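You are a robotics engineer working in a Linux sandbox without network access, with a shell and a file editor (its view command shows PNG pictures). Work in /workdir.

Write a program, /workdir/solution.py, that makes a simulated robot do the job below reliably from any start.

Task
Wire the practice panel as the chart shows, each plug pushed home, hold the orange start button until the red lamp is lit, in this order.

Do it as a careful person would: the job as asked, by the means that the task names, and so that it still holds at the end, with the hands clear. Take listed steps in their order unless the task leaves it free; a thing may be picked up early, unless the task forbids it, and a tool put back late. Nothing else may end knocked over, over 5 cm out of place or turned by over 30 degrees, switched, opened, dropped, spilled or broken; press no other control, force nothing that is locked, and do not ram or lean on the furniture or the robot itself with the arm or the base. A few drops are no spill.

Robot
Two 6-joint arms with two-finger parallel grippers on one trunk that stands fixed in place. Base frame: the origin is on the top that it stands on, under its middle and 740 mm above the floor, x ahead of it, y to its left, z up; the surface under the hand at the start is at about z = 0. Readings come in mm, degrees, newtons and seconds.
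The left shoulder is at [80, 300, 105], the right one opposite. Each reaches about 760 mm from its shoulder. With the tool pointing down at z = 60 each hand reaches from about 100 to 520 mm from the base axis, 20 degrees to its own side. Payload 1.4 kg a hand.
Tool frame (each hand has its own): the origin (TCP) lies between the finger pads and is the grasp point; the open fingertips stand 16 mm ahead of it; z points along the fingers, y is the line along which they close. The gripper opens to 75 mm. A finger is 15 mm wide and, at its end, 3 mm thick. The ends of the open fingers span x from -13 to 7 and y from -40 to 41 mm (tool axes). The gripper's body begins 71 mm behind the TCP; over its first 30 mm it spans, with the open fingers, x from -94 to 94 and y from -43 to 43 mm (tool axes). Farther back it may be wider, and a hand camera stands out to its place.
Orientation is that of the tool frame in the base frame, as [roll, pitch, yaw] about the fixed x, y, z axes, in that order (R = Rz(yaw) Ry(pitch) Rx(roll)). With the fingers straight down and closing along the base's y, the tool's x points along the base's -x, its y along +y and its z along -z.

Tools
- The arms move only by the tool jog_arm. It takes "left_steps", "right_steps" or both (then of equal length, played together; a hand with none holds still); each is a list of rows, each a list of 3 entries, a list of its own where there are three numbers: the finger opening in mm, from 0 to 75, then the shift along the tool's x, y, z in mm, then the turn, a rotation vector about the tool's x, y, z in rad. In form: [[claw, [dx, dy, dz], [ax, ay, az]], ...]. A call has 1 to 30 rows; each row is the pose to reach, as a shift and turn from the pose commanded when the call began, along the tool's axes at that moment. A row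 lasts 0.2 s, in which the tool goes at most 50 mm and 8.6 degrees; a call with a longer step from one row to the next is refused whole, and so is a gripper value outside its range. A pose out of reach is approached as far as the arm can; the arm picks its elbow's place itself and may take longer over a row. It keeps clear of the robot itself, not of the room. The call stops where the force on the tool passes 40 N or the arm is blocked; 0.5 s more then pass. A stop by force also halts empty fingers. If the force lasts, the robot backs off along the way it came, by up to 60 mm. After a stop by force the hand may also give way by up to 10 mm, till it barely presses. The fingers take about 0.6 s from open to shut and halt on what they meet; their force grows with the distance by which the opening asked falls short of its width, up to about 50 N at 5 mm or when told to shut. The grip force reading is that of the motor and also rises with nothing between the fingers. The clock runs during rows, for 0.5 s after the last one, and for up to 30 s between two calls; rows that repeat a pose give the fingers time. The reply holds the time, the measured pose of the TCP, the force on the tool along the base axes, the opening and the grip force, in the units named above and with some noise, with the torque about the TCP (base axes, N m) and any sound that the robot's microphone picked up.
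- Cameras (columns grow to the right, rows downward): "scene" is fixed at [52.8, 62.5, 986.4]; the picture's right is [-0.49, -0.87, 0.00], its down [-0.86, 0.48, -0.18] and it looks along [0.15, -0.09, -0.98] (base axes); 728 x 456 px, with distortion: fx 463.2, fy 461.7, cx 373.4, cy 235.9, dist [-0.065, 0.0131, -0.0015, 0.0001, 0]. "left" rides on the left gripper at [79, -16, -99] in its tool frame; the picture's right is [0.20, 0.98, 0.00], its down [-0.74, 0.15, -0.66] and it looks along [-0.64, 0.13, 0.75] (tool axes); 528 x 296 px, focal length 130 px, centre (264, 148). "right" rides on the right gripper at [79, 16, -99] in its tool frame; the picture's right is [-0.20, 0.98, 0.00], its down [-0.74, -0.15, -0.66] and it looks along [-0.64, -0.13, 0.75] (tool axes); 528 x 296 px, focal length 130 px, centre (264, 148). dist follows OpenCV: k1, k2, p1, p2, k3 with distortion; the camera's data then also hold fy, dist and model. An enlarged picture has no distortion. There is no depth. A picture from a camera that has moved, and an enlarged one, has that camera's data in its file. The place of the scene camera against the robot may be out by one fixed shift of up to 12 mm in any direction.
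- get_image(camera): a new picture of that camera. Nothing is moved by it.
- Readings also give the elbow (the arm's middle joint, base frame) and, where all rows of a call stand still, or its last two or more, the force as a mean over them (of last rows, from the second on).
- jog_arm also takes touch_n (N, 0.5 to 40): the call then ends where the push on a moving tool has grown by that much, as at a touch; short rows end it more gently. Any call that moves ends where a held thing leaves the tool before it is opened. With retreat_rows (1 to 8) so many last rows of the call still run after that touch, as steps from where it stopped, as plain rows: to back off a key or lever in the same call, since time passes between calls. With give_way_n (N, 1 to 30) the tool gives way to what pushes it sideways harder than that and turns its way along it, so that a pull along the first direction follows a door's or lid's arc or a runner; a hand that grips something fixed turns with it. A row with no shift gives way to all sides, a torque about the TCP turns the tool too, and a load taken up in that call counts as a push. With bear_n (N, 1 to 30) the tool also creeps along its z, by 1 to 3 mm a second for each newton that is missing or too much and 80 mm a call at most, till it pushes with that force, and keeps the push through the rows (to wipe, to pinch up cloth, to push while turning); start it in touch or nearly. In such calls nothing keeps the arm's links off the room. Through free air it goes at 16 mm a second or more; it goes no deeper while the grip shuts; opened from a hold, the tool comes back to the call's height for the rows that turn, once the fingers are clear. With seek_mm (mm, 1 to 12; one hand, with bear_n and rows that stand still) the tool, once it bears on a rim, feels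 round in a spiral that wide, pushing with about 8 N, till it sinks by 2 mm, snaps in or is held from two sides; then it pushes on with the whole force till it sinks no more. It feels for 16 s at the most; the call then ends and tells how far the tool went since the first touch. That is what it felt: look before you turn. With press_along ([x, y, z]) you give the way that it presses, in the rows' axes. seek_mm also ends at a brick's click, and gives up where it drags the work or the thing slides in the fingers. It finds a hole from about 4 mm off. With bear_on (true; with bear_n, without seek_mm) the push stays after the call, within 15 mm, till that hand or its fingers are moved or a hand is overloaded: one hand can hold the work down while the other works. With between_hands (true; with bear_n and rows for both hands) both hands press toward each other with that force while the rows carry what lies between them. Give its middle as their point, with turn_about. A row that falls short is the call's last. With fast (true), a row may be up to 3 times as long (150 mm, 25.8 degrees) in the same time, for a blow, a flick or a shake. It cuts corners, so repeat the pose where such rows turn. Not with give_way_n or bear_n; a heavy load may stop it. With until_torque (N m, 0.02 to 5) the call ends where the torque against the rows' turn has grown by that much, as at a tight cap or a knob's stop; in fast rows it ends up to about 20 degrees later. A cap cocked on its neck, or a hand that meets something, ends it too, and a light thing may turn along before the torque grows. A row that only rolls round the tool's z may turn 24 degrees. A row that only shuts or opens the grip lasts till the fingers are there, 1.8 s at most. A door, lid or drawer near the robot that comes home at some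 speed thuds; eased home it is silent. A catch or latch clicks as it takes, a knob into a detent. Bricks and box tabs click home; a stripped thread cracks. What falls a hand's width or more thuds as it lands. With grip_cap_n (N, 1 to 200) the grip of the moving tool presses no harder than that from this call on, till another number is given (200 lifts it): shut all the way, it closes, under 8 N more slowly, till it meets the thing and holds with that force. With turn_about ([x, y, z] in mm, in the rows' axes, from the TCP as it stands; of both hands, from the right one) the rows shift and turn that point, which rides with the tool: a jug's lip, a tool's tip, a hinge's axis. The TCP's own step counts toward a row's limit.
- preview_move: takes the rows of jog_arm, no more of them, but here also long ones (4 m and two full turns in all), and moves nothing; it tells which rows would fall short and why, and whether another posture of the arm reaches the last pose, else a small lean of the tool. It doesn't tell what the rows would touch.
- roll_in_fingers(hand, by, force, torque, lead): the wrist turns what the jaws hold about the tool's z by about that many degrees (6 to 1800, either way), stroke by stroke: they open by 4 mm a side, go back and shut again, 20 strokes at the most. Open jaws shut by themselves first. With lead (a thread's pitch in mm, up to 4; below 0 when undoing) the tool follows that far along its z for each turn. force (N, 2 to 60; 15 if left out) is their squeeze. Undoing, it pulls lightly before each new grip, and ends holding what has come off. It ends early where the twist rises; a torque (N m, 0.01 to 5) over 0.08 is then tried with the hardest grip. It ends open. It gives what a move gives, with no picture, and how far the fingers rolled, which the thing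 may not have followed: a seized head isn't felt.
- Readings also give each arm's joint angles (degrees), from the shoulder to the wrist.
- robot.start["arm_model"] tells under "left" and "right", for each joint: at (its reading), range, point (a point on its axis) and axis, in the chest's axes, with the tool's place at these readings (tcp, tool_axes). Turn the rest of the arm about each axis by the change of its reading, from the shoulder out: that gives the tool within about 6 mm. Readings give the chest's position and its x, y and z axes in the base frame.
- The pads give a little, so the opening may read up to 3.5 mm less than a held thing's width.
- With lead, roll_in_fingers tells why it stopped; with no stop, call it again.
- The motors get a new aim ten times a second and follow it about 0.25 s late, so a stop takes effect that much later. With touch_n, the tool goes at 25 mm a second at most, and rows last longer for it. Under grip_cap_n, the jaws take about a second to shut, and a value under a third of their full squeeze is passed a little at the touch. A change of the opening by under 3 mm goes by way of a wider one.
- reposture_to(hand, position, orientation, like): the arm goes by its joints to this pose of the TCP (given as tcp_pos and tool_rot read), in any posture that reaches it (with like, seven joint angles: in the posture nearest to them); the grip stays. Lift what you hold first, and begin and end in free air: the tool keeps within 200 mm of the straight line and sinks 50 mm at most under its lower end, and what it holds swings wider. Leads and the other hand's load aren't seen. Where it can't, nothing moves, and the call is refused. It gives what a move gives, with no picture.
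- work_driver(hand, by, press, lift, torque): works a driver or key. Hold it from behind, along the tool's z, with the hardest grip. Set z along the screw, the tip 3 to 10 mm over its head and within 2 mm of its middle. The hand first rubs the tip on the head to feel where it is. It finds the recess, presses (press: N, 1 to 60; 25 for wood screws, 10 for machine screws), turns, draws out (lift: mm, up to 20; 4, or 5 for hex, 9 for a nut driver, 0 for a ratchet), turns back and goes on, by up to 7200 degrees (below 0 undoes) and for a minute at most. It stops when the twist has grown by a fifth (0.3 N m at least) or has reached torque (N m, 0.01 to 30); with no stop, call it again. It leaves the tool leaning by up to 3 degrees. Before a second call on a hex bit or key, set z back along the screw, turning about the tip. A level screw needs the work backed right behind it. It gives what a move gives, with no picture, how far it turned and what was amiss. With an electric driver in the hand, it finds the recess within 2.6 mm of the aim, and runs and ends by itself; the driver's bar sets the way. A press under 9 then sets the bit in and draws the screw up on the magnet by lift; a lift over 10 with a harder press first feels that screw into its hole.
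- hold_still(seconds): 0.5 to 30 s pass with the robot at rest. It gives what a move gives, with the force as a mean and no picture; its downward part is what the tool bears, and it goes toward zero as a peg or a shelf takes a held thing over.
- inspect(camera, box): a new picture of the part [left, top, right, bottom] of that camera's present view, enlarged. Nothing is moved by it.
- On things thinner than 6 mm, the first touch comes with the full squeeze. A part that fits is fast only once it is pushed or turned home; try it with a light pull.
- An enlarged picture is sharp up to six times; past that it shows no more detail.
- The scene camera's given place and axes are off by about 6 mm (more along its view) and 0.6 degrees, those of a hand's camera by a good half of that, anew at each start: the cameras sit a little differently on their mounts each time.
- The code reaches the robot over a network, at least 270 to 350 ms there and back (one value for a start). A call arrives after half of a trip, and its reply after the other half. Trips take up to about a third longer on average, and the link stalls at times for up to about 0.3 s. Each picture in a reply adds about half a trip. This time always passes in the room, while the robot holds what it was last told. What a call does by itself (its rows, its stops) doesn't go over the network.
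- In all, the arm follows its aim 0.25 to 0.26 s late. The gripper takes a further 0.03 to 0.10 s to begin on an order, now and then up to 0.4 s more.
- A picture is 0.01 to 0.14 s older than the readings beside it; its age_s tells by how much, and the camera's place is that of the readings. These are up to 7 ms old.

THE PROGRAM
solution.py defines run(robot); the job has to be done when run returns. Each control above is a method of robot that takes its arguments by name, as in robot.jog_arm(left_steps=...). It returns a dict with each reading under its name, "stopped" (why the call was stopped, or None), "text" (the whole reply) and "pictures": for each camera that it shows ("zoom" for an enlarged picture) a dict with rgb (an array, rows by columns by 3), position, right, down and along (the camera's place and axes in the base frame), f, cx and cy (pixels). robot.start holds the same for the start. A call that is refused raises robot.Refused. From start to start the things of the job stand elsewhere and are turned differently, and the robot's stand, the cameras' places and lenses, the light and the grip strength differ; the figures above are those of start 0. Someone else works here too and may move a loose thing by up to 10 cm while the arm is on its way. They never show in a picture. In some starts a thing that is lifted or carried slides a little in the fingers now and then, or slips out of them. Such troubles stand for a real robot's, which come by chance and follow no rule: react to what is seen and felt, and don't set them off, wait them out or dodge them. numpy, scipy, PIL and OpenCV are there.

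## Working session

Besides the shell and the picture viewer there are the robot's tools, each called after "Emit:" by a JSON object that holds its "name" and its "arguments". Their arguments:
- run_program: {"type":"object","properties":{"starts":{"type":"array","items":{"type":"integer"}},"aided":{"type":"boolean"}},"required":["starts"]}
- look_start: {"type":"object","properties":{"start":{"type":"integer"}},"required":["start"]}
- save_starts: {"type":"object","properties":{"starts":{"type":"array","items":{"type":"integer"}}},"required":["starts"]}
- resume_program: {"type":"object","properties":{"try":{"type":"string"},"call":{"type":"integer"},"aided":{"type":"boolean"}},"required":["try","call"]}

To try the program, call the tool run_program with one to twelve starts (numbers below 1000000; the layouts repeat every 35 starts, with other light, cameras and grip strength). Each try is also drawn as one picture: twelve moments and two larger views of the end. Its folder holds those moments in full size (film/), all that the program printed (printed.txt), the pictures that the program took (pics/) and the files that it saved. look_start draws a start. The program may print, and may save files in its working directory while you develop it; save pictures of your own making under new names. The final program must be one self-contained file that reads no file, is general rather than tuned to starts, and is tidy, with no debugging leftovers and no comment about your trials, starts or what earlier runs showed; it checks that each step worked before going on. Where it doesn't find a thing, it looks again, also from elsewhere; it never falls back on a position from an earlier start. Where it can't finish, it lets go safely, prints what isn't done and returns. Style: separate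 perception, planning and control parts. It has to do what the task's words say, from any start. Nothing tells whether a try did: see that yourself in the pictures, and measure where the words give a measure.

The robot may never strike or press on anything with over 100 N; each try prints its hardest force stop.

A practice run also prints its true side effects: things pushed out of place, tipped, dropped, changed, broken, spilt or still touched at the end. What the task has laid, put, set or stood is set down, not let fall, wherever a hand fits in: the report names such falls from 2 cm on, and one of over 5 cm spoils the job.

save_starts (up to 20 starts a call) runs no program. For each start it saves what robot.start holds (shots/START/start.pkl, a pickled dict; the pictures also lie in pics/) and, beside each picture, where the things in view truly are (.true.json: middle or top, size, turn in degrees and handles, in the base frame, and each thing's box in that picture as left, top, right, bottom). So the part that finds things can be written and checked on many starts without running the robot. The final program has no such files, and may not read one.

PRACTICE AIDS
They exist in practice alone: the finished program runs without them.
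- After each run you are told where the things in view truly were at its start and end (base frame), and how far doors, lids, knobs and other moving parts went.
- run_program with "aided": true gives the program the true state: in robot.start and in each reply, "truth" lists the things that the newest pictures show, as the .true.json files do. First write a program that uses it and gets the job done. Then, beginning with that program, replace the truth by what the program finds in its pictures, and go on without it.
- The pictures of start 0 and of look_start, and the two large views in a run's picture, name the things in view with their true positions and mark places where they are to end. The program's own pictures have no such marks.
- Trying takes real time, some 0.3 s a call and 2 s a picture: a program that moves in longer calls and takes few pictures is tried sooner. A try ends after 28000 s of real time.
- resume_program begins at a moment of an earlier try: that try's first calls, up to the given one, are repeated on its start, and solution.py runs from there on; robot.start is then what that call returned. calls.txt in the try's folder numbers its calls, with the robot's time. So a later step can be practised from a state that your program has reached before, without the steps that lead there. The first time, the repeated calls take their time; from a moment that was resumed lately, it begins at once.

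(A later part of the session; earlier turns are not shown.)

```bash
cd /workdir && cat parts/a_geometry.py parts/b_models.py
```

```text
"""Wire the practice panel as its chart shows, then hold START until the RUN lamp is lit.

Every plug is picked from above, turned in the fingers against the panel's edge until it points
nearly along them, steered over its socket by the hand's camera and pushed home.

The parts are: geometry, models of the things and the robot, perception, planning, control, the job.
Lengths are in mm, angles in degrees. All places are in the panel's frame: the origin is on the table
under the panel's middle, x points away from the operator, y to the left and z up.
"""
from dataclasses import dataclass, field

import cv2
import numpy as np
from scipy.optimize import least_squares
from scipy.spatial.transform import Rotation

# ======================================================================================================
# Geometry
# ======================================================================================================

UP = np.array([0.0, 0.0, 1.0])
IDENTITY = np.eye(4)


def unit(v):
    v = np.asarray(v, float)
    return v / np.maximum(np.linalg.norm(v, axis=-1, keepdims=True), 1e-12)


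def length(v):
    return np.linalg.norm(v, axis=-1)


def heading(degrees):
    """Level unit vectors."""
    angle = np.radians(degrees)
    return np.stack([np.cos(angle), np.sin(angle), 0 * angle], -1)


def bearing(v):
    return np.degrees(np.arctan2(v[..., 1], v[..., 0]))


def angle_between(a, b):
    return np.degrees(np.arccos(np.clip((unit(a) * unit(b)).sum(-1), -1, 1)))


def turn(axis, degrees):
    """Rotation matrices about one axis."""
    cross = np.cross(np.eye(3), unit(axis))
    angle = np.radians(degrees)[..., None, None]
    return np.eye(3) + np.sin(angle) * cross + (1 - np.cos(angle)) * cross @ cross


def rotvec(R):
    return Rotation.from_matrix(R).as_rotvec(degrees=True)


def from_rotvec(v):
    return Rotation.from_rotvec(v, degrees=True).as_matrix()


def turn_onto(a, b):
    """The least rotation that takes direction a to direction b."""
    return from_rotvec(unit(np.cross(a, b)) * angle_between(a, b))


def pose(R, p):
    T = np.zeros(np.broadcast_shapes(np.shape(R)[:-2], np.shape(p)[:-1]) + (4, 4))
    T[..., :3, :3], T[..., :3, 3], T[..., 3, 3] = R, p, 1
    return T


def frame(z, y, origin):
    """The pose with the given z axis whose y axis is nearest to the given one."""
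    z, x = unit(z), unit(np.cross(y, z))
    return pose(np.stack(np.broadcast_arrays(x, np.cross(z, x), z), -1), origin)


def inv(T):
    return np.linalg.inv(T)


def apply(T, points):
    """Points moved by one pose, or by each pose of a stack."""
    points = np.asarray(points, float)
    shift = T[..., :3, 3] if points.ndim == 1 or T.ndim == 2 else T[..., None, :3, 3]
    return points @ np.swapaxes(T[..., :3, :3], -1, -2) + shift


def shifted(T, offset):
    return pose(T[..., :3, :3], T[..., :3, 3] + np.asarray(offset, float))


def nudged(T, change):
    """T turned about its own origin by the rotation vector change[:3] and shifted by change[3:]."""
    return pose(from_rotvec(change[:3]) @ T[:3, :3], T[:3, 3] + change[3:])


def change_between(A, B):
    """The change for which nudged(A, change) is B."""
    return np.concatenate([rotvec(B[..., :3, :3] @ np.swapaxes(A[..., :3, :3], -1, -2)),
                           B[..., :3, 3] - A[..., :3, 3]], -1)


def placed(R, local, world):
    """The pose with rotation R that brings a point of its own frame to a point of the world."""
    return pose(R, world - R @ local)


def nearest_rotation(columns):
    u, _, vt = np.linalg.svd(np.array(columns, float).T)
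    return u @ vt


def segment_distance(points, a, b):
    share = np.clip((points - a) @ (b - a) / ((b - a) @ (b - a)), 0, 1)
    return length(points - a - share[..., None] * (b - a))


def box_distance(points, low, high):
    out = np.maximum(np.asarray(low) - points, points - np.asarray(high))
    return length(np.maximum(out, 0)) + np.minimum(out.max(-1), 0)
# ======================================================================================================
# Models of the things and the robot
# ======================================================================================================

PANEL_HALF, PANEL_TOP = np.array([85.0, 150.0]), 52.0
SOCKET_TOP, SOCKET_RADIUS = 54.5, 7.5
SOCKETS = {'+24 V': (12, 122), '0 V': (-48, 122), 'FUSE 1': (12, 76), 'FUSE 2': (-48, 76),
           'JOG 13': (-8, 27), 'JOG 14': (-52, 27), 'START 13': (-8, -25), 'START 14': (-52, -25),
           'RUN X1': (-8, -75), 'RUN X2': (-52, -75), 'READY X1': (-8, -122), 'READY X2': (-52, -122)}
# name: x, y, radius, foot, top, colour
FITTINGS = {'FUSE': (48, 76, 8, 52, 62, 'dark'), 'JOG': (48, 27, 13.5, 58, 66, 'orange'),
            'START': (48, -25, 13.5, 58, 66, 'orange'), 'RUN': (48, -75, 14.2, 52, 62, 'red'),
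            'READY': (48, -122, 14.2, 52, 62, 'green'), 'SUPPLY': (48, 122, 17, 52, 52, 'cyan')}
ROUND_PARTS = {name: (x, y, SOCKET_RADIUS, PANEL_TOP, SOCKET_TOP, {'+24 V': 'red', '0 V': 'blue'}.get(name, 'dark'))
               for name, (x, y) in SOCKETS.items()} | FITTINGS
LEAD_COLOURS, LEAD_LENGTH = ('red', 'yellow', 'green', 'blue'), 350.0

# The chart leans on a stand and shows the panel enlarged. Its origin is the middle of its lower edge.
CHART_SCALE, CHART_MIDDLE, CHART_SIZE = 1.26, 156.0, np.array([195.0, 420.0, 268.0])
CHART_SLOPE = np.array([np.cos(np.radians(61.5)), 0, np.sin(np.radians(61.5))])
CHART_NORMAL = np.cross([0, 1, 0], -CHART_SLOPE)

# A plug's origin is where the pin leaves the body; z runs along the pin and y stands on a flat of the body.
PIN_LENGTH, BODY_LENGTH, PLUG_RADIUS, BOOT_END = 18.0, 34.0, 6.0, 42.0
PIN_TIP = np.array([0, 0, PIN_LENGTH])

# Where a plug picked off the table lies between the pads (tool frame), and how far behind its origin.
PINCH, HOLD_BACK, FINGER_TIP = np.array([-1.0, 0, 10.5]), 23.0, 16.0


def top_of(name):
    x, y, _, _, top, _ = ROUND_PARTS[name]
    return np.array([x, y, top], float)


def on_chart(x, y):
    return (CHART_MIDDLE + CHART_SCALE * x) * CHART_SLOPE + [0, CHART_SCALE * y, 0]


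def seated_plug(socket):
    return frame(-UP, [0, 1, 0], top_of(socket))


def lathe(profile, sides):
    """Corners of a many-sided solid of revolution from (z, radius across the flats) pairs."""
    ring = heading((np.arange(sides) + 0.5) * 360 / sides) / np.cos(np.pi / sides)
    return np.concatenate([radius * ring + z * UP for z, radius in profile])


PLUG_PARTS = {'body': lathe([(0, 6), (-31, 6), (-BODY_LENGTH, 4.7)], 8),
              'boot': lathe([(-BODY_LENGTH, 3.7), (-BOOT_END, 2.5)], 12),
              'pin': lathe([(0, 2), (15.5, 2), (PIN_LENGTH, 0.8)], 12)}


class Kinematics:
    """Closed-form kinematics of one arm in the robot's frame, from the robot's description of its joints.

    The joints are swing, shoulder, elbow, wrist pitch, wrist yaw and roll."""

    USED = [0, 1, 3, 4, 5, 6]

    def __init__(self, description, chest):
        self.at, self.limits, points, axes = (np.array(description[key], float)[self.USED]
                                              for key in ('at', 'range', 'point', 'axis'))
        self.points, self.axes = points + chest, unit(axes)
        self.home = pose(nearest_rotation(description['tool_axes']), np.array(description['tcp']) + chest)
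        self.foot = self.points[0] * [1, 1, 0]
        wrist = self.points[5] + self.axes[5] * ((self.points[4] - self.points[5]) @ self.axes[5])
        self.wrist_in_tool = apply(inv(self.home), wrist)
        chain = (np.array([*self.points[1:4], wrist]) - self.foot) @ np.array([heading(bearing(wrist - self.foot)), UP]).T
        self.shoulder = chain[0]
        self.upper, self.fore, self.neck = length(np.diff(chain, axis=0))
        self.signs = np.sign([self.axes[0, 2], 1, 1, 1, self.axes[4] @ -self.home[:3, 0], self.axes[5] @ self.home[:3, 2]])
        self.zero = np.zeros(6)
        self.zero = self.at - self.solve(self.home)[0]

    def links(self, q):
        """How the joint angles (..., 6) move each link from where the description has it."""
        T, moves = IDENTITY, []
        for point, axis, change in zip(self.points, self.axes, np.moveaxis(q - self.at, -1, 0)):
            T = T @ placed(turn(axis, change), point, point)
            moves.append(T)
        return moves

    def forward(self, q):
        return self.links(q)[-1] @ self.home

    def skeleton(self, q):
        """The shoulder, the elbow, the forearm's end and the wrist."""
        moves = self.links(q)
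        return np.stack([apply(moves[0], self.points[1]), apply(moves[1], self.points[2]), apply(moves[2], self.points[3]),
                         apply(moves[5] @ self.home, self.wrist_in_tool)], -2)

    def solve(self, T):
        """Joint angles for tool poses (..., 4, 4), and how far they keep from the arm's limits."""
        wrist = apply(T, self.wrist_in_tool) - self.foot
        ahead = heading(bearing(wrist))
        x, y, z = (T[..., :3, k] for k in range(3))
        x_left, y_left, z_left = ((axis * np.cross(UP, ahead)).sum(-1) for axis in (x, y, z))
        pitch = np.arctan2((z * ahead).sum(-1), z[..., 2]) % (2 * np.pi)
        out = length(wrist[..., :2]) - self.neck * np.sin(pitch) - self.shoulder[0]
        up = wrist[..., 2] - self.neck * np.cos(pitch) - self.shoulder[1]
        span = np.hypot(out, up)

        def corner(a, b, c):
            return np.arccos(np.clip((a * a + b * b - c * c) / (2 * a * b), -1, 1))
        shoulder = np.arctan2(out, up) - corner(self.upper, span, self.fore)
        elbow = np.pi - corner(self.upper, self.fore, span)
        angles = [np.radians(bearing(wrist)), shoulder, elbow, pitch - shoulder - elbow,
                  np.arcsin(np.clip(z_left, -1, 1)), np.arctan2(x_left, y_left)]
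        q = np.degrees(np.stack(angles, -1)) * self.signs + self.zero
        return q, np.minimum(self.margin(q), self.upper + self.fore - 3 - span)

    def margin(self, q):
        return np.minimum(q - self.limits[:, 0], self.limits[:, 1] - q).min(-1)


class ArmModel:
    """Where a hand and its camera truly are for given joint readings.

    It learns joint offsets, the foot's place and the camera's seat from sightings of the panel. What is
    left over at the latest sighting is kept as a fix for the moves close by."""

    SPREAD = np.r_[3, 3, 3, 3, 3, 3, 15, 15, 3, 0.35, 0.35, 0.35, 2, 2, 2]
    SCATTER = np.r_[0.35, 0.35, 0.35, 2, 2, 2]

    def __init__(self, kinematics, robot_pose, camera_seat):
        self.kinematics, self.robot_pose, self.drawn_seat = kinematics, robot_pose, camera_seat
        self.errors, self.fix, self.sightings = np.zeros(15), IDENTITY, []

    @property
    def base(self):
        return self.fix @ shifted(self.robot_pose, self.errors[6:9])

    @property
    def foot(self):
        return apply(self.base, self.kinematics.foot)

    @property
    def seat(self):
        return nudged(self.drawn_seat, self.errors[9:])

    def tool(self, q):
        return self.base @ self.kinematics.forward(q + self.errors[:6])

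    def camera(self, q):
        return self.tool(q) @ self.seat

    def skeleton(self, q):
        return apply(self.base, self.kinematics.skeleton(q + self.errors[:6]))

    def solve(self, T):
        true, margin = self.kinematics.solve(inv(self.base) @ T)
        q = true - self.errors[:6]
        return q, np.minimum(margin + 2, self.kinematics.margin(q))

    def learn(self, q, camera):
        self.sightings = [(p, c) for p, c in self.sightings if np.abs(p - q).max() > 8] + [(q, camera)]
        joints, cameras = map(np.array, zip(*self.sightings))
        self.fix = IDENTITY

        def misfit(errors):
            self.errors = errors
            return np.r_[(change_between(self.camera(joints), cameras) / self.SCATTER).ravel(), errors / self.SPREAD]
        self.errors = least_squares(misfit, self.errors, loss='soft_l1', f_scale=2, x_scale=self.SPREAD, max_nfev=12).x
        self.fix = camera @ inv(self.camera(q))
```

```bash
cd /workdir && cat parts/c_pictures.py parts/d_panel.py
```

```text
# ======================================================================================================
# Perception: pictures, spots and edges
# ======================================================================================================

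CIRCLE = heading(np.arange(16) * 22.5)[:, :2]


def camera_pose(picture):
    return pose(nearest_rotation([picture[key] for key in ('right', 'down', 'along')]), picture['position'])


class View:
    """A picture as a pinhole camera. Its pose (axes: right, down, along) is in doubt by (degrees, mm)."""

    def __init__(self, picture, camera, doubt):
        self.rgb = np.ascontiguousarray(picture['rgb'], np.uint8)
        self.f = float(picture['f'])
        self.centre = np.array([picture['cx'], picture['cy']], float) - 0.5
        self.size = np.array(self.rgb.shape[1::-1])
        self.pose, self.doubt = camera, np.repeat(doubt, 3)
        if 'dist' in picture:
            bent, straight = (np.array([[self.f, 0, self.centre[0]], [0, fy, self.centre[1]], [0, 0, 1]])
                              for fy in (picture['fy'], self.f))
            self.rgb = cv2.undistort(self.rgb, bent, np.array(picture['dist']), None, straight)

    @property
    def eye(self):
        return self.pose[:3, 3]

    def project(self, points, camera=None):
        camera = self.pose if camera is None else camera
        p = (np.asarray(points, float) - camera[:3, 3]) @ camera[:3, :3]
        return self.f * p[..., :2] / np.maximum(p[..., 2:], 1e-3) + self.centre

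    def rays(self, pixels):
        xy = (np.asarray(pixels, float) - self.centre) / self.f
        return unit(np.concatenate([xy, np.ones_like(xy[..., :1])], -1)) @ self.pose[:3, :3].T

    def on_level(self, pixels, z):
        rays = self.rays(pixels)
        return self.eye + rays * ((z - self.eye[2]) / np.minimum(rays[..., 2], -1e-3))[..., None]

    def scale_at(self, point):
        """Pixels to the millimetre."""
        return self.f / max((point - self.eye) @ self.pose[:3, 2], 20)

    def shows(self, pixels, border=1):
        return ((pixels >= border) & (pixels <= self.size - 1 - border)).all(-1)

    def sample(self, pixels, image=None):
        image = self.rgb if image is None else image
        flat = np.clip(np.asarray(pixels, np.float32).reshape(-1, 2), -9, 9999)
        grid = np.resize(flat, (len(flat) // 1024 + 1, 1024, 2))
        values = cv2.remap(image, grid, None, cv2.INTER_LINEAR, borderMode=cv2.BORDER_REPLICATE)
        return values.reshape(-1, *image.shape[2:])[:len(flat)].reshape(np.shape(pixels)[:-1] + image.shape[2:])

    def mask(self, points):
        """The pixels that the convex hull of the points covers."""
        covered = np.zeros(self.rgb.shape[:2], np.uint8)
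        pairs = (points[:, None] + np.linspace(0, 1, 9)[:, None, None, None] * (points - points[:, None])).reshape(-1, 3)
        pairs = pairs[(pairs - self.eye) @ self.pose[:3, 2] > 10]
        if len(pairs):
            cv2.fillConvexPoly(covered, cv2.convexHull(np.clip(self.project(pairs), -2e4, 2e4).astype(np.int32)), 1)
        return covered > 0


def colour_name(rgb, white):
    r, g, b = np.asarray(rgb, float) / np.maximum(white, 1)
    top, low = max(r, g, b), min(r, g, b)
    if top - low < 0.14 or top - low < 0.3 * top:
        return 'dark' if top < 0.75 else 'white'
    hue = np.degrees(np.arctan2(np.sqrt(3) * (g - b), 2 * r - g - b)) % 360
    names = [(13, 'red'), (37, 'orange'), (75, 'yellow'), (175, 'green'), (207, 'cyan'), (290, 'blue'), (361, 'red')]
    return next(name for limit, name in names if hue < limit)


@dataclass
class Spots:
    pixels: np.ndarray
    radii: np.ndarray
    colours: np.ndarray


def find_spots(view):
    """Compact dark or coloured spots on a white ground."""
    grey = view.rgb.min(2)
    found = []
    for level in range(36, 215, 16):
        for contour in cv2.findContours((grey < level).astype(np.uint8), cv2.RETR_LIST, cv2.CHAIN_APPROX_NONE)[0]:
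            if not 6 <= len(contour) <= 900 or cv2.contourArea(contour, True) > 0:
                continue
            x, y, w, h = cv2.boundingRect(contour)
            if x == 0 or y == 0 or x + w >= view.size[0] or y + h >= view.size[1] or min(w, h) < 2:
                continue
            m = cv2.moments(cv2.drawContours(np.zeros((h, w), np.uint8), [contour - [x, y]], 0, 1, -1), True)
            spread = np.array([[m['mu20'], m['mu11']], [m['mu11'], m['mu02']]]) / m['m00'] + np.eye(2) / 12
            values, axes = np.linalg.eigh(spread)
            radii = 2 * np.sqrt(values)
            if m['m00'] < 0.9 * np.pi * radii.prod() or radii[1] > 6 * radii[0]:
                continue
            middle = np.array([x + m['m10'] / m['m00'], y + m['m01'] / m['m00']])
            outside = view.sample(middle + (CIRCLE * (1.3 * radii + 1.5)) @ axes.T).astype(float)
            inside = np.median(view.sample(middle + (CIRCLE * 0.62 * radii) @ axes.T), 0)
            white = np.median(outside[np.argsort(outside.min(1))[len(CIRCLE) // 3:]], 0)
            if white.min() >= 0.78 * white.max() and inside.min() <= 0.72 * white.min():
                off_level = abs(level - (inside.min() + white.min()) / 2)
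                found.append((off_level, middle, np.sqrt(radii.prod()), colour_name(inside, white)))
    spots = [(np.full(2, -999.0), 1.0, 'none')]
    for _, middle, radius, name in sorted(found, key=lambda spot: spot[0]):
        if all(np.hypot(*(middle - other)) > 0.7 * min(radius, r) + 0.5 or max(radius, r) > 1.8 * min(radius, r)
               for other, r, _ in spots):
            spots.append((middle, radius, name))
    return Spots(*map(np.array, zip(*spots)))


def profiles(view, image, pixels, normals, steps):
    along = np.stack([-normals[:, 1], normals[:, 0]], 1)
    lines = pixels[:, None] + steps[:, None] * normals[:, None]
    return sum(view.sample(lines + k * along[:, None], image) for k in (-0.7, 0, 0.7)) / 3


def steepest(rise, offsets):
    """The offset of each row's peak, near ones preferred, and its height (0 where there is none)."""
    best = (rise[:, 1:-1] * (1 - 0.4 * (offsets[1:-1] / offsets[-1]) ** 2)).argmax(1) + 1
    before, peak, after = (rise[np.arange(len(best)), best + k] for k in (-1, 0, 1))
    fraction = np.clip(0.5 * (after - before) / np.maximum(2 * peak - before - after, 1e-6), -1, 1)
    return offsets[best] + 0.5 * fraction, peak * ((peak >= before) & (peak >= after))


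def find_edges(view, image, pixels, normals, reach):
    """Where the image rises most steeply along each normal within reach pixels, and by how much."""
    steps = np.arange(-reach - 1.5, reach + 1.75, 0.5)
    profile = profiles(view, image, pixels, normals, steps)
    offsets, heights = steepest(profile[:, 4:] - profile[:, :-4], steps[2:-2])
    return pixels + offsets[:, None] * normals, heights * view.shows(pixels, 2)


def centre_edges(view, pixels, normals):
    """Edges moved to where the colour changes fastest, which does not favour the darker side."""
    steps = np.arange(-3, 3.25, 0.5)
    profile = profiles(view, view.rgb.astype(np.float32), pixels, normals, steps)
    mix = (profile * unit(profile[:, -1] - profile[:, 0])[:, None]).sum(-1)
    offsets, heights = steepest(mix[:, 4:] - mix[:, :-4], steps[2:-2])
    return pixels + (offsets * (heights > 0))[:, None] * normals
# ======================================================================================================
# Perception: the panel and the chart
# ======================================================================================================


class Board:
    """A flat pattern of spots: their places in its own frame, radii and colours, and its face's normal."""

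    def __init__(self, points, radii, colours, normal):
        self.points, self.radii = np.array(points, float), np.array(radii, float)
        self.colours, self.normal = np.array(colours), normal

    def match(self, view, spots, place, camera, slack):
        """Parts and spots that agree in colour, size and place (slack in mm at the board), and a score."""
        points = apply(place, self.points)
        local = apply(inv(camera), points)
        seen = unit(np.c_[(spots.pixels - view.centre) / view.f, np.ones(len(spots.radii))])
        miss = length(unit(local)[:, None] - seen) * length(local)[:, None]
        slant = np.abs(unit(points - camera[:3, 3]) @ (place[:3, :3] @ self.normal))
        radii = self.radii * view.f / length(local) * np.sqrt((slant + 0.15) / np.maximum(unit(local)[:, 2], 0.1) ** 3)
        ratio = (spots.radii + 0.5) / (radii[:, None] + 0.5)
        miss[(self.colours[:, None] != spots.colours) | (ratio < 0.62) | (ratio > 1.45)] = np.inf
        nearest = miss.argmin(1)
        parts = np.flatnonzero((miss.min(1) < slack) & (miss.argmin(0)[nearest] == np.arange(len(points))))
        return parts, nearest[parts], float(np.sum(1 - 0.6 * miss[parts, nearest[parts]] / slack))

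    def fit_camera(self, view, spots, place, camera, doubt):
        """The camera pose that explains the spots best, near the view's own; and its score."""
        change = change_between(view.pose, camera)
        for slack in (15, 9):
            parts, hits, _ = self.match(view, spots, place, nudged(view.pose, change), slack)
            points, noise = apply(place, self.points[parts]), 0.3 + 0.04 * spots.radii[hits, None]

            def misfit(c):
                return np.r_[((view.project(points, nudged(view.pose, c)) - spots.pixels[hits]) / noise).ravel(), c / doubt]
            change = least_squares(misfit, change, loss='soft_l1', x_scale=doubt, max_nfev=25).x
        camera = nudged(view.pose, change)
        return camera, self.match(view, spots, place, camera, 6)[2]

    def search(self, view, spots, doubt):
        """Where the board stands on the table: its place, the camera pose that goes with it, and a score."""
        options = [(i, view.on_level(spots.pixels[j], self.points[i, 2]) * [1, 1, 0])
                   for i, j in zip(*np.nonzero(self.colours[:, None] == spots.colours)) if self.colours[i] != 'dark']
        places = []
        for n, (i, p) in enumerate(options):
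            for k, q in options[:n]:
                a, b = self.points[[i, k]] * [1, 1, 0]
                if length(b - a) > 40 and 0.82 < length(q - p) / length(b - a) < 1.2:
                    places.append(placed(turn(UP, bearing(q - p) - bearing(b - a)), (a + b) / 2, (p + q) / 2))
        places.sort(key=lambda place: -self.match(view, spots, place, view.pose, 15)[2])
        results = [(place, *self.fit_camera(view, spots, place, view.pose, doubt)) for place in places[:4]]
        return max(results, key=lambda result: result[2], default=(None, None, 0))

    def locate_camera(self, view, spots):
        """The camera's true pose from the board at the origin, and a score."""
        distances = length(self.points - view.eye)
        drawn, seen = unit(self.points - view.eye), view.rays(spots.pixels)
        near = length(drawn[:, None] - seen) < (10 + view.doubt[3]) / distances[:, None] + 2.5 * np.radians(view.doubt[0])
        cameras = [nudged(view.pose, np.r_[np.degrees(np.cross(seen[j], drawn[i])), 0, 0, 0])
                   for i, j in zip(*np.nonzero(near & (self.colours[:, None] == spots.colours)))]
        cameras.sort(key=lambda camera: -self.match(view, spots, IDENTITY, camera, 15)[2])
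        results = [self.fit_camera(view, spots, IDENTITY, camera, view.doubt) for camera in cameras[:3]]
        return max(results, key=lambda result: result[1], default=(view.pose, 0))


PANEL = Board([(x, y, (foot + top) / 2) for x, y, _, foot, top, _ in ROUND_PARTS.values()],
              [part[2] for part in ROUND_PARTS.values()], [part[5] for part in ROUND_PARTS.values()], UP)
CHART = Board([on_chart(*part[:2]) for part in ROUND_PARTS.values()],
              [CHART_SCALE * part[2] for part in ROUND_PARTS.values()],
              [part[5] for part in ROUND_PARTS.values()], CHART_NORMAL)


def round_outline(name, eye):
    """The silhouette of a round part: points, outward directions, and which of them face the eye."""
    x, y, radius, foot, top, _ = ROUND_PARTS[name]
    out = heading(np.arange(28) * 360 / 28)
    near = out[:, :2] @ (eye[:2] - [x, y]) > radius
    return [x, y, 0] + radius * out + np.where(near, foot, top)[:, None] * UP, out, near


def square_outline(middle, half, count):
    out = np.repeat(heading(np.arange(4) * 90.0), count, 0)
    along = np.tile(np.linspace(-0.85, 0.85, count), 4)[:, None] * np.cross(UP, out)
    return middle + (out + along) * np.r_[half, 0], out


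def panel_outline(eye):
    """Points on the panel's level edges, and the directions in which they get lighter."""
    pieces = [round_outline(name, eye)[:2] for name in SOCKETS]
    for name in ('FUSE', 'RUN', 'READY'):
        points, out, near = round_outline(name, eye)
        pieces.append((points[near], out[near]))
    pieces.append(square_outline(top_of('SUPPLY'), [15, 15], 6))
    points, out = square_outline(PANEL_TOP * UP, PANEL_HALF, 16)
    return tuple(map(np.concatenate, zip(*pieces, (points, -out))))


def refine_on_panel(view, camera):
    """Sharpen a camera pose on the panel's edges. Gives the pose and how many edges agree with it."""
    image = np.log(view.rgb.min(2).astype(np.float32) + 20)
    change, agreeing = change_between(view.pose, camera), 0
    for reach in (2.5, 1.0):
        points, out = panel_outline(camera[:3, 3])
        seen = view.shows(view.project(points, camera), 3) & ((points - camera[:3, 3]) @ camera[:3, 2] > 15)
        if seen.sum() < 20:
            return camera, 0
        points, out = points[seen], out[seen]
        pixels = view.project(points, camera)
        normals = unit(view.project(points + 0.05 * np.cross(UP, out), camera) - pixels) @ [[0, -1], [1, 0]]
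        normals *= np.sign(((view.project(points + 0.05 * out, camera) - pixels) * normals).sum(1))[:, None]
        scale = view.f / np.median(length(points - camera[:3, 3]))
        edges, heights = find_edges(view, image, pixels, normals, np.ceil(1 + reach * scale))
        points, normals, edges = (a[heights > 0.15] for a in (points, normals, edges))
        if len(points) < 20:
            return camera, 0
        edges = centre_edges(view, edges, normals)

        def misfit(c):
            miss = ((view.project(points, nudged(view.pose, c)) - edges) * normals).sum(1)
            return np.r_[miss / (0.25 + 0.08 * scale), c / view.doubt]
        result = least_squares(misfit, change, loss='cauchy', x_scale=view.doubt, max_nfev=20)
        change, agreeing = result.x, int((np.abs(result.fun[:-6]) < 2).sum())
        camera = nudged(view.pose, change)
    return camera, agreeing


def find_panel(view):
    """The panel's place in the frame of the view's pose, or None."""
    place, _, score = PANEL.search(view, find_spots(view), view.doubt)
    return place if score >= 9 else None


def locate_on_panel(view):
    """Correct the view's pose by the panel in it. Tells whether enough of the panel was seen."""
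    camera, score = PANEL.locate_camera(view, find_spots(view))
    known = view.doubt[0] < 2
    starts = [camera] * (score >= (2 if known else 5)) + [view.pose] * (known and score < 5)
    camera, agreeing = max((refine_on_panel(view, start) for start in starts), key=lambda r: r[1], default=(None, 0))
    if agreeing < 50 or (np.abs(change_between(view.pose, camera)) > 4 * view.doubt).any():
        return False
    view.pose = camera
    return True


def read_chart(view):
    """The chart's place and its wiring {colour: two sockets}; either is None where it was not made out."""
    place, camera, score = CHART.search(view, find_spots(view), np.repeat([3.0, 15.0], 3))
    if score < 5.5:
        return None, None
    ends = {}
    for name, (x, y) in SOCKETS.items():
        disc, paper = (view.project(apply(place, [on_chart(*xy) for xy in [x, y] + radius * CIRCLE]), camera)
                       for radius in (4.5, 12))
        around = view.sample(paper).astype(float)
        white = np.median(around[np.argsort(around.min(1))[len(CIRCLE) // 2:]], 0)
        readable = view.shows(disc).all() and white.min() > 0.75 * white.max()
        ends.setdefault(colour_name(np.median(view.sample(disc), 0), white) if readable else 'unseen', []).append(name)
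    ends.pop('dark', None)
    whole = sorted(ends) == sorted(LEAD_COLOURS) and all(len(pair) == 2 for pair in ends.values())
    sheet = view.pose @ inv(camera) @ place
    middle = apply(sheet, on_chart(0, 0)) * [1, 1, 0]
    return placed(turn(UP, bearing(sheet[:3, 1]) - 90), on_chart(0, 0) * [1, 1, 0], middle), ends if whole else None


def lamp_glow(view):
    """How bright the RUN lamp is against the panel around it, in red and in the other channels."""
    lens = top_of('RUN') + np.concatenate([radius * heading(np.arange(12) * 30.0) for radius in (3, 6, 9)])
    around = top_of('RUN') * [1, 1, 0] + PANEL_TOP * UP + 21 * heading(np.arange(24) * 15.0)
    if not view.shows(view.project(lens)).all():
        return None
    return np.median(view.sample(view.project(lens)), 0) / np.percentile(view.sample(view.project(around)), 70, axis=0)
```

```bash
cd /workdir && cat parts/e_plugs.py dev/u2.py dev/util.py dev/t3.py dev/mont.py
```

```text
# ======================================================================================================
# Perception: plugs
# ======================================================================================================


def tint(view, colour):
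    """How much each pixel looks like a lead's colour, or like the brass of a pin: about 0 to 1."""
    r, g, b = np.moveaxis(view.rgb.astype(np.float32), 2, 0)
    top = np.maximum(np.maximum(r, g), b) + 20
    if colour == 'red':
        return np.clip((r - np.maximum(g, b) - 0.8 * np.abs(g - b)) / top / 0.55, 0, 1)
    if colour == 'yellow':
        return np.clip((np.minimum(r, g) - b - np.maximum(np.abs(r - g) - 0.15 * top, 0)) / top / 0.55, 0, 1)
    if colour == 'green':
        return np.clip(((g - r) / top - 0.15) / 0.4, 0, 1) * np.clip((g - b) / top / 0.12, 0, 1)
    if colour == 'blue':
        return np.clip((b - np.maximum(r, g)) / top / 0.4, 0, 1)
    return np.clip((r - b) / top / 0.4 + 0.3, 0, 1.5)


def stencil(along, across):
    return np.array([(z, w) for z in along for w in across], float)


# Points (along the plug, across it) that have the lead's colour, and points beside it that do not.
STENCILS = {'body': stencil((-3, -9, -15, -21, -27), (-4, 0, 4)), 'boot': stencil((-37, -41), (0,)),
            'left': stencil((-3, -11, -19, -27), (9.5,)), 'right': stencil((-3, -11, -19, -27), (-9.5,)),
            'front': stencil((5,), (-4.5, 4.5)), 'neck': stencil((-41,), (-6, 6)),
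            'pin': stencil((8, 13), (0,)), 'cable': stencil((-47, -52, -57), (-6, -4, -2, 0, 2, 4, 6)),
            'beyond': stencil((24, 28, 32), (-6, -4, -2, 0, 2, 4, 6))}


def stencil_values(view, image, plugs):
    """The image under each stencil for a stack of plug poses."""
    origins, axes = plugs[:, None, :3, 3], plugs[:, None, :3, 2]
    across = unit(np.cross(axes, origins - view.eye))
    return {name: view.sample(view.project(origins + points[:, :1] * axes + points[:, 1:] * across), image)
            for name, points in STENCILS.items()}


def plug_likeness(view, image, plugs):
    """How well each pose explains a plug in the tinted image: up to about 1."""
    values = stencil_values(view, image, plugs)
    mean = {name: v.mean(1) for name, v in values.items()}
    cable, beyond = (values[name].reshape(len(plugs), 3, -1).max(2).mean(1) for name in ('cable', 'beyond'))
    shape = mean['body'] - 0.35 * (mean['left'] + mean['right']) - 0.25 * mean['front'] - 0.2 * mean['neck']
    return 0.7 * shape + mean['body'] * (0.15 * mean['boot'] - 0.15 * mean['pin'] + 0.15 * cable - 0.1 * beyond)


def plug_outline(view, plug, parts):
    """Points on the plug's silhouette (in its own frame), their pixels, outward normals and parts."""
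    hulls = {}
    for name, corners in PLUG_PARTS.items():
        pixels = view.project(apply(plug, corners)).astype(np.float32)
        order = cv2.convexHull(pixels, returnPoints=False)[:, 0]
        hulls[name] = corners[order], pixels[order]
    found = []
    for name in parts:
        corners, pixels = hulls[name]
        others = [hull[1] for other, hull in hulls.items() if other != name]
        for a, b, p, q in zip(corners, np.roll(corners, -1, 0), pixels, np.roll(pixels, -1, 0)):
            normal = unit([q[1] - p[1], p[0] - q[0]])
            count = int(length(b - a) / 1.5 + 0.6) * (length(q - p) > 0.3)
            for share in (np.arange(count) + 0.5) / max(count, 1):
                pixel = p + share * (q - p)
                if all(cv2.pointPolygonTest(hull, tuple(map(float, pixel + normal)), True) < -1 for hull in others):
                    found.append((a + share * (b - a), normal, name))
    return tuple(map(np.array, zip(*found)))


@dataclass
class Sighting:
    """A plug's pose, and the shares of its body's and its pin's outline that the picture bears out."""
    pose: np.ndarray
    body: float
    pin: float


def fit_plug(view, colour, plug, doubts, reaches=(3.0, 1.5, 0.8), visible=None, parts=tuple(PLUG_PARTS)):
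    """Sharpen a plug's pose on its outline.

    doubts(pose) gives what speaks against a pose, in standard deviations; visible(points) tells which
    points of the world nothing known hides."""
    images = {False: -tint(view, colour), True: -tint(view, 'brass')}
    scale = view.scale_at(plug[:3, 3])
    shares = (0.0, 0.0)
    for reach in reaches:
        points, normals, names = plug_outline(view, plug, parts)
        pixels = view.project(apply(plug, points))
        seen = view.shows(pixels, 3) & (visible(apply(plug, points)) if visible else True)
        points, normals, pixels, brass = points[seen], normals[seen], pixels[seen], names[seen] == 'pin'
        edges, heights = pixels.copy(), np.zeros(len(pixels))
        for kind in set(brass):
            edges[brass == kind], heights[brass == kind] = find_edges(
                view, images[kind], pixels[brass == kind], normals[brass == kind], np.ceil(0.5 + reach * scale))
        good = heights > np.where(brass, 0.06, 0.12)
        if good.sum() < 10:
            return Sighting(plug, 0.0, 0.0)
        points, normals, start = points[good], normals[good], plug
        edges = centre_edges(view, edges[good], normals)

        def moved(c):
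            return start @ pose(from_rotvec([c[0], c[1], 0]), c[2:])

        def misses(c):
            return ((view.project(apply(moved(c), points)) - edges) * normals).sum(1) / (0.3 + 0.1 * scale * reach)

        def misfit(c):
            miss = misses(c)
            return np.r_[np.sign(miss) * np.sqrt(np.log1p(miss ** 2)), doubts(moved(c))]
        change = least_squares(misfit, np.zeros(5), max_nfev=15).x
        plug = moved(change)
        good[good] = np.abs(misses(change)) < 2
        shares = [good[brass == kind].sum() / max((brass == kind).sum(), 8) for kind in (False, True)]
    return Sighting(plug, *shares)


def lying_doubts(level, spread, tilt):
    return lambda plug: [(apply(plug, [0, 0, -15])[2] - level) / spread, np.degrees(plug[2, 2]) / tilt]


def find_lying_plugs(view, colour, ignored, spread=3.0):
    """Plugs of one colour that lie on the table or the panel, best first; ignored masks pixels."""
    image = tint(view, colour)
    rows, columns = np.nonzero((image > 0.45) & ~ignored)
    pixels = np.stack([columns, rows], 1)[::1 + len(rows) // 20000]
    middles = []
    for level in (PLUG_RADIUS, PANEL_TOP + PLUG_RADIUS):
        points = view.on_level(pixels, level)
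        on_panel = (np.abs(points[:, :2]) < PANEL_HALF + 10 * np.sign(level - PANEL_TOP)).all(1)
        points = points[(on_panel == (level > PANEL_TOP)) & (length(points) < 800)]
        middles.append(np.unique(np.round(points / [2.5, 2.5, 1]), axis=0) * [2.5, 2.5, 1])
    middles = np.concatenate(middles)
    if len(middles):
        around = middles[:, None] + 3.5 * heading(np.arange(8) * 45.0)
        middles = middles[view.sample(view.project(around), image).mean(1) > 0.5][:2500]
    if not len(middles):
        return []
    axes = heading(np.arange(0, 360, 10.0))
    best = []
    for some in np.array_split(middles, len(middles) // 150 + 1):
        plugs = frame(axes, UP, some[:, None] + 15 * axes)
        scores = plug_likeness(view, image, plugs.reshape(-1, 4, 4)).reshape(len(some), -1)
        best += [(row.max(), middle, options[row.argmax()]) for row, middle, options in zip(scores, some, plugs)]
    found = []
    for score, middle, plug in sorted(best, key=lambda entry: -entry[0]):
        if score > 0.4 and len(found) < 4 and all(
                length(view.project(middle) - view.project(other)) > 11 * view.scale_at(middle) for _, other, _ in found):
            found.append((score, middle, plug))
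    sightings = [(score, fit_plug(view, colour, plug, lying_doubts(middle[2], spread, 2.0))) for score, middle, plug in found]
    sightings.sort(key=lambda entry: -entry[0] - entry[1].body)
    return [sighting for _, sighting in sightings if sighting.body > 0.45]


def grip_angle(held):
    """The angle from the fingers to a held plug (tool frame), counted toward the camera."""
    return np.degrees(np.arctan2(held[0, 2], held[2, 2]))


def find_held_plug(view, colour, tool, before=None, parts=tuple(PLUG_PARTS)):
    """The plug between the fingers, with its pose in the tool's frame; or None."""
    into_tool = inv(tool)
    eye = apply(into_tool, view.eye)

    def visible(points):
        local = apply(into_tool, points)
        share = (np.sign(eye[1]) * PLUG_RADIUS - eye[1]) / (local[:, 1] - eye[1])
        x, _, z = (eye + share[:, None] * (local - eye)).T
        return ~((share < 1.08) & (x < 9) & (z < FINGER_TIP + 2))

    def doubts(plug):
        held = into_tool @ plug
        beside = apply(inv(held), PINCH)
        return [beside[0] / 3.5, beside[1] / 2.5, np.degrees(held[1, 2]) / 1.5]

    if before is not None:
        sighting = fit_plug(view, colour, tool @ before, doubts, (1.2, 0.8), visible, parts)
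        if sighting.body > 0.6:
            return Sighting(into_tool @ sighting.pose, sighting.body, sighting.pin)
    angles, slides, sides = (a.ravel() for a in np.meshgrid(np.r_[0:111:5.0], np.r_[4:36:1.5], np.r_[-6:6.1:1.5]))
    axes = turn([0, 1, 0], angles) @ UP
    plugs = tool @ frame(axes, [0, 1, 0], PINCH + slides[:, None] * axes + sides[:, None] * [0, 1, 0])
    scores = plug_likeness(view, tint(view, colour), plugs)
    starts = [plugs[np.where(np.abs(angles - angle) < 15, scores, -1).argmax()] for angle in (15, 40, 65, 90)]
    sightings = [fit_plug(view, colour, start, doubts, visible=visible, parts=parts) for start in starts] * (scores.max() > 0.3)
    best = max(sightings, key=lambda s: s.body + 0.5 * s.pin, default=None)
    return Sighting(into_tool @ best.pose, best.body, best.pin) if best and best.body > 0.45 else None
import sys,time,json,pickle,glob,os
from lib import *
from util import load,truth,loadpic
np.set_printoptions(precision=1,suppress=True,linewidth=200)
def true_panel(s):
    t=truth(s%35)
    b=np.array([x for x in t if x['name']=='orange start button'][0]['centre']); l=[x for x in t if x['name']=='red run lamp'][0]
    R=turn(UP,np.float64(l['yaw']+90)); return pose(R,b*[1,1,0]-R@[48,-25,0])
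def true_plugs(s,c,things=None):
    W=inv(true_panel(s)); out=[]
    for t in (things or truth(s)):
        if t['name']==c+' plug':
            d=heading(t['yaw']-90.); out.append(W@frame(d,UP,np.array(t['centre'])+8*d))
    return out
def draw(view,plug,im,k=1,col=(255,0,255)):
    pts,nr,names=plug_outline(view,plug,tuple(PLUG_PARTS))
    for p in view.project(apply(plug,pts)): cv2.circle(im,tuple(np.round((p+0.5)*k-0.5).astype(int).tolist()),0 if k==1 else 1,col,-1)
import json,pickle,numpy as np,cv2
def load(s):
    return pickle.load(open(f'/workdir/shots/{s}/start.pkl','rb'))
def truth(s):
    th={}
    for c in ['scene','left','right']:
        d=json.load(open(f'/workdir/shots/{s}/pics/000_{c}.true.json'))
        for t in d['things']: th[(t['name'],tuple(t['centre']))]=t
    return list(th.values())
def loadpic(path):
    d=json.load(open(path+'.json'))
    d={k:(np.array(v) if isinstance(v,list) else v) for k,v in d.items()}
    d['rgb']=cv2.imread(path+'.png')[:,:,::-1].copy()
    return d
def project(p,P):
    P=np.asarray(P,float)-p['position']
    x=P@p['right'];y=P@p['down'];z=P@p['along']
    x=x/z;y=y/z
    if 'dist' in p:
        k1,k2,p1,p2,k3=p['dist']; r2=x*x+y*y; k=1+k1*r2+k2*r2*r2+k3*r2**3
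        x,y=x*k+2*p1*x*y+p2*(r2+2*x*x), y*k+p1*(r2+2*y*y)+2*p2*x*y
    return np.stack([p['f']*x+p['cx'],p.get('fy',p['f'])*y+p['cy']],-1)
def rectify(p,o,ex,ey,w,h,res):
    u,v=np.meshgrid(np.arange(w)*res,np.arange(h)*res)
    P=np.asarray(o,float)+u[...,None]*np.asarray(ex,float)+v[...,None]*np.asarray(ey,float)
    uv=project(p,P).astype(np.float32)
    return cv2.remap(p['rgb'],uv[...,0],uv[...,1],cv2.INTER_CUBIC)
from u2 import *
rows=[]
for c in LEAD_COLOURS:
    row=[]; vals=[]
    for s in [0,4,8,10,14,16,21,29,33,9,18,32]:
        pic=load(s)['pictures']['scene']; v=View(pic,camera_pose(pic),(0.7,8)); P=find_panel(v)
        v.pose=inv(P)@v.pose; v.doubt=np.repeat([0.7,12],3); ok=locate_on_panel(v)
        T=true_plugs(s,c)
        if not T: row.append(np.zeros((240,120,3),np.uint8)); continue
        p=v.project(apply(T[0],[0,0,-15])); vals.append(v.sample(p[None])[0].tolist())
        x,y=np.round(p).astype(int); a=v.rgb[y-30:y+30,x-30:x+30]; t=(tint(v,c)[y-30:y+30,x-30:x+30]*255).astype(np.uint8)
        row.append(cv2.resize(np.vstack([a,np.dstack([t]*3)]),(120,240)))
    print(c,vals); rows.append(np.hstack(row))
cv2.imwrite('v.png',np.vstack(rows)[:,:,::-1])
import sys,glob,cv2,numpy as np,os
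# mont.py rundir cols [first] [last] : montage of the program's pictures
d=sorted(glob.glob('/workdir/runs/%s*'%sys.argv[1]))[-1]; cols=int(sys.argv[2])
f=sorted(glob.glob(d+'/pics/*.png'),key=lambda x:int(os.path.basename(x).split('_')[0]))
if len(sys.argv)>3 and ',' in sys.argv[3]:
    w=[int(x) for x in sys.argv[3].split(',') if x]; f=[x for x in f if int(os.path.basename(x).split('_')[0]) in w]
else:
    a=int(sys.argv[3]) if len(sys.argv)>3 else 1; b=int(sys.argv[4]) if len(sys.argv)>4 else 99999
    f=[x for x in f if a<=int(os.path.basename(x).split('_')[0])<=b]
W=min(728,1500//cols);H=W*296//528
ims=[]
for x in f:
    im=cv2.imread(x); s=min(W/im.shape[1],H/im.shape[0]); im=cv2.resize(im,None,fx=s,fy=s,interpolation=cv2.INTER_AREA)
    if im.shape[1]>W-4 and 'scene' not in x and os.environ.get('FLIP','1')=='1': im=im[::-1,::-1]
    o=np.zeros((H,W,3),np.uint8); o[:im.shape[0],:im.shape[1]]=im[:H,:W]; cv2.putText(o,os.path.basename(x)[:-4],(3,14),0,0.5,(255,0,255),1); ims.append(o)
while len(ims)%cols: ims.append(ims[0]*0)
cv2.imwrite('/workdir/dev/v.png',np.vstack([np.hstack(ims[i:i+cols]) for i in range(0,len(ims),cols)]))
```

```bash
cd /workdir && ls src runs && cat src/xlib.py && cat solution.py && cat dev/t2.py && cat runs/017_start34/calls.txt | cut -c1-220 | tail -45
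```

```text
runs:
003_start6
004_start6
005_start14
006_start34
007_start34
008_start34
009_start34
010_start34
011_start34
012_start15
012_start33
012_start8
013_start10
014_start34
015_start34
016_start34
017_start34
018_start10
018_start15
018_start8

src:
__pycache__
kin.py
vis.py
xlib.py
import sys,pickle,time; sys.path.insert(0,'/workdir/dev')
from kin import *
np.set_printoptions(precision=1,suppress=True,linewidth=200)
DOWN=np.diag([-1.,1,-1])
def tool(az,tilt,roll=0):
    """fingers tilted outward by tilt along azimuth az"""
    return turn(UP,az)@turn([0,1,0],-tilt)@DOWN@turn(UP,roll)
class X:
    def __init__(s,robot,h):
        s.r=robot;s.h=h;s.log=[]
        st=robot.start
        am=st.get('arm_model') or pickle.load(open('/workdir/shots/6/start.pkl','rb'))['arm_model']
        s.k=Kinematics(am[h],np.array([0,0,105.]))
        if h+'_tcp_pos' not in st: st=robot.hold_still(seconds=0.5)
        s.take(st); s.C=s.T.copy(); s.claw=min(75,max(0,s.gap))
    def take(s,r):
        h=s.h; s.rep=r
        s.T=pose(Rotation.from_euler('xyz',r[h+'_tool_rot'],degrees=True).as_matrix(),r[h+'_tcp_pos'])
        s.q=np.array(r[h+'_joint angles'])[Kinematics.USED]; s.F=np.array(r[h+'_contact_force']); s.gap=r[h+'_finger_gap']; s.grip=r[h+'_grasp_force']
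        s.M=np.array(r[h+'_torque'])
    def send(s,Ts,claw=None,**kw):
        if claw is not None: s.claw=claw
        for i in range(0,len(Ts),30):
            part=Ts[i:i+30]; rows=[]
            for T in part:
                D=inv(s.C)@T; rows.append([float(s.claw),D[:3,3].tolist(),rotvec(D[:3,:3]).tolist()])
            r=s.r.jog_arm(**{s.h+'_steps':rows},**kw); s.take(r); s.C=part[-1].copy()
            extra=[l for l in r['text'].split('\n') if not l.startswith(('left_','right_','time','chest')) and 'joints allow' not in l]
            if extra or r['stopped']: print('   !',[e[:90] for e in extra])
            if r['stopped']: s.C=s.T.copy(); break
        return r
    def line(s,T,mm=40,deg=7,hold=1,**kw):
        d,a=pose_gap(s.C,T); n=int(max(1,np.ceil(d/mm),np.ceil(a/deg)))
        return s.send([blend(s.C,T,(i+1)/n) for i in range(n)]+[T]*hold,**kw)
    def joint(s,T,mm=40,deg=7,hold=1,**kw):
        q0=s.k.solve(s.C)[0]; q1,m,_=s.k.solve(T)
        if m<0: print('infeasible',q1,m)
        n=1
        while True:
            Ts=[s.k.forward(q0+(q1-q0)*i/n) for i in range(n+1)]
            g=np.array([pose_gap(a,b) for a,b in zip(Ts,Ts[1:])]).max(0)
            if g[0]<mm and g[1]<deg: break
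            n+=1
        return s.send(Ts[1:]+[T]*hold,**kw)
    def show(s,tag=''):
        print(tag,s.h,'t',s.rep['time'],'p',s.T[:3,3],'dp',s.T[:3,3]-s.C[:3,3],'dq',np.round(s.q-s.k.solve(s.C)[0],2).tolist(),'F',s.F,'gap',s.gap,s.grip)
    def zoom_at(s,P,z=6,cam=None):
        pass
from util import *
def plugs(r,c): return [t for t in r['truth'] if t['name']==c+' plug']
def zoom(robot,cam,A,P,w=88):
    s=1 if cam=='left' else -1
    Cp=apply(A.T,[79,-16*s,-99]); Rr=A.T[:3,:3]
    pic=dict(position=Cp,right=Rr@[0.2*s,0.98,0],down=Rr@[-0.74,0.15*s,-0.66],along=Rr@[-0.64,0.13*s,0.75],f=129.7,cx=264,cy=148)
    c=project(pic,P); h=w*296/528
    return robot.inspect(camera=cam,box=[int(max(0,c[0]-w/2)),int(max(0,c[1]-h/2)),int(min(528,c[0]+w/2)),int(min(296,c[1]+h/2))])
def brief(ts): return [(t['centre'],t['yaw'],t['tilt']) for t in ts]
def jac(k,q):
    T=k.forward(q); J=np.zeros((6,6))
    for j in range(6):
        dq=np.zeros(6); dq[j]=0.01; T2=k.forward(q+dq)
        J[:3,j]=(T2[:3,3]-T[:3,3])/1000/np.radians(0.01); J[3:,j]=rotvec(T2[:3,:3]@T[:3,:3].T)/np.radians(0.01)
    return J
import sys; sys.path.insert(0,'/workdir/src')
from xlib import *
from vis import *
def run(robot):
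    L=X(robot,'left'); R=X(robot,'right')
    b=np.array([t for t in robot.start['truth'] if t['name']=='orange start button'][0]['centre'])*[1,1,0]-[48,-25,0]
    L.joint(pose(tool(0,30),[340,300,200]),claw=0)
    T=pose(tool(-30,33),b+[0,50,100])
    L.joint(T,hold=2); q0=L.k.solve(L.C)[0]; rec=[]; rng=np.random.default_rng(1)
    def note(pic=None): rec.append(dict(qc=L.k.solve(L.C)[0],q=L.k.solve(L.T)[0],qr=L.q,F=L.F,M=L.M,pic=pic,t=L.rep['time']))
    note()
    for i in range(30):
        L.line(L.k.forward(q0+rng.uniform(-1.3,1.3,6)),mm=5,hold=2); note(zoom(robot,'left',L,b+[0,50,52],176)['pictures']['zoom'] if i<20 else None)
    T=pose(tool(-30,33),b+[-28,52,85])
    L.line(T,hold=2); note()
    for i in range(10):
        L.line(shifted(L.C,[0,0,-4]),hold=2); note()
    L.line(T,hold=2); note()
    pickle.dump(dict(rec=rec,b=b),open('fr.pkl','wb'))
from u2 import *
for s in range(35):
    pic=load(s)['pictures']['scene']; t0=time.time()
    v=View(pic,camera_pose(pic),(0.7,8)); P=find_panel(v); W=inv(true_panel(s))
    v.pose=inv(P)@v.pose; v.doubt=np.repeat([0.7,12],3); ok=locate_on_panel(v)
    place,wir=read_chart(v)
    out='%d %s %s %s'%(s,ok,None if place is None else np.r_[place[:2,3],bearing(place[:3,0])].round().tolist(),wir=={'red':['+24 V','FUSE 1'],'yellow':['FUSE 2','START 13'],'green':['START 14','RUN X1'],'blue':['0 V','RUN X2']} if wir else None)
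    for c in LEAD_COLOURS:
        T=true_plugs(s,c); out+=' | '+c[0]+str(len(T))
        for g in find_lying_plugs(v,c,np.zeros(v.rgb.shape[:2],bool)):
            e=min(T,key=lambda t:length(t[:3,3]-g.pose[:3,3])) if T else IDENTITY
            d=length(e[:2,3]-g.pose[:2,3]); a=angle_between(e[:3,2],g.pose[:3,2])
            out+=' %.0f/%.0f'%(d,a) if d<30 else ' (%.0f,%.0f:%.2f)'%(*g.pose[:2,3],g.body)
    print(out,'%.1fs'%(time.time()-t0))
24 29.1 s jog_arm
25 29.4 s inspect
26 31.1 s jog_arm
27 31.5 s inspect
28 33.1 s jog_arm
29 33.5 s inspect
30 35.1 s jog_arm
31 35.4 s inspect
32 37.2 s jog_arm
33 37.6 s inspect
34 39.5 s jog_arm
35 40.0 s inspect
36 41.5 s jog_arm
37 45.8 s jog_arm
38 46.1 s inspect
39 47.7 s jog_arm
40 48.0 s inspect
41 49.6 s jog_arm
42 49.9 s inspect
43 53.5 s jog_arm
44 53.9 s inspect
45 56.2 s jog_arm
46 56.6 s inspect
47 58.2 s jog_arm
48 58.6 s inspect
49 60.2 s jog_arm
50 60.5 s inspect
51 70.3 s jog_arm
52 70.6 s inspect
53 73.1 s jog_arm
54 73.4 s inspect
55 75.0 s jog_arm
56 75.4 s inspect
57 77.0 s jog_arm
58 77.4 s inspect
59 85.8 s jog_arm
60 86.1 s inspect
61 88.5 s jog_arm
62 88.9 s inspect
63 90.6 s jog_arm
64 90.9 s inspect
65 92.4 s jog_arm
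66 92.8 s inspect
67 111.6 s jog_arm
68 112.0 s inspect
```

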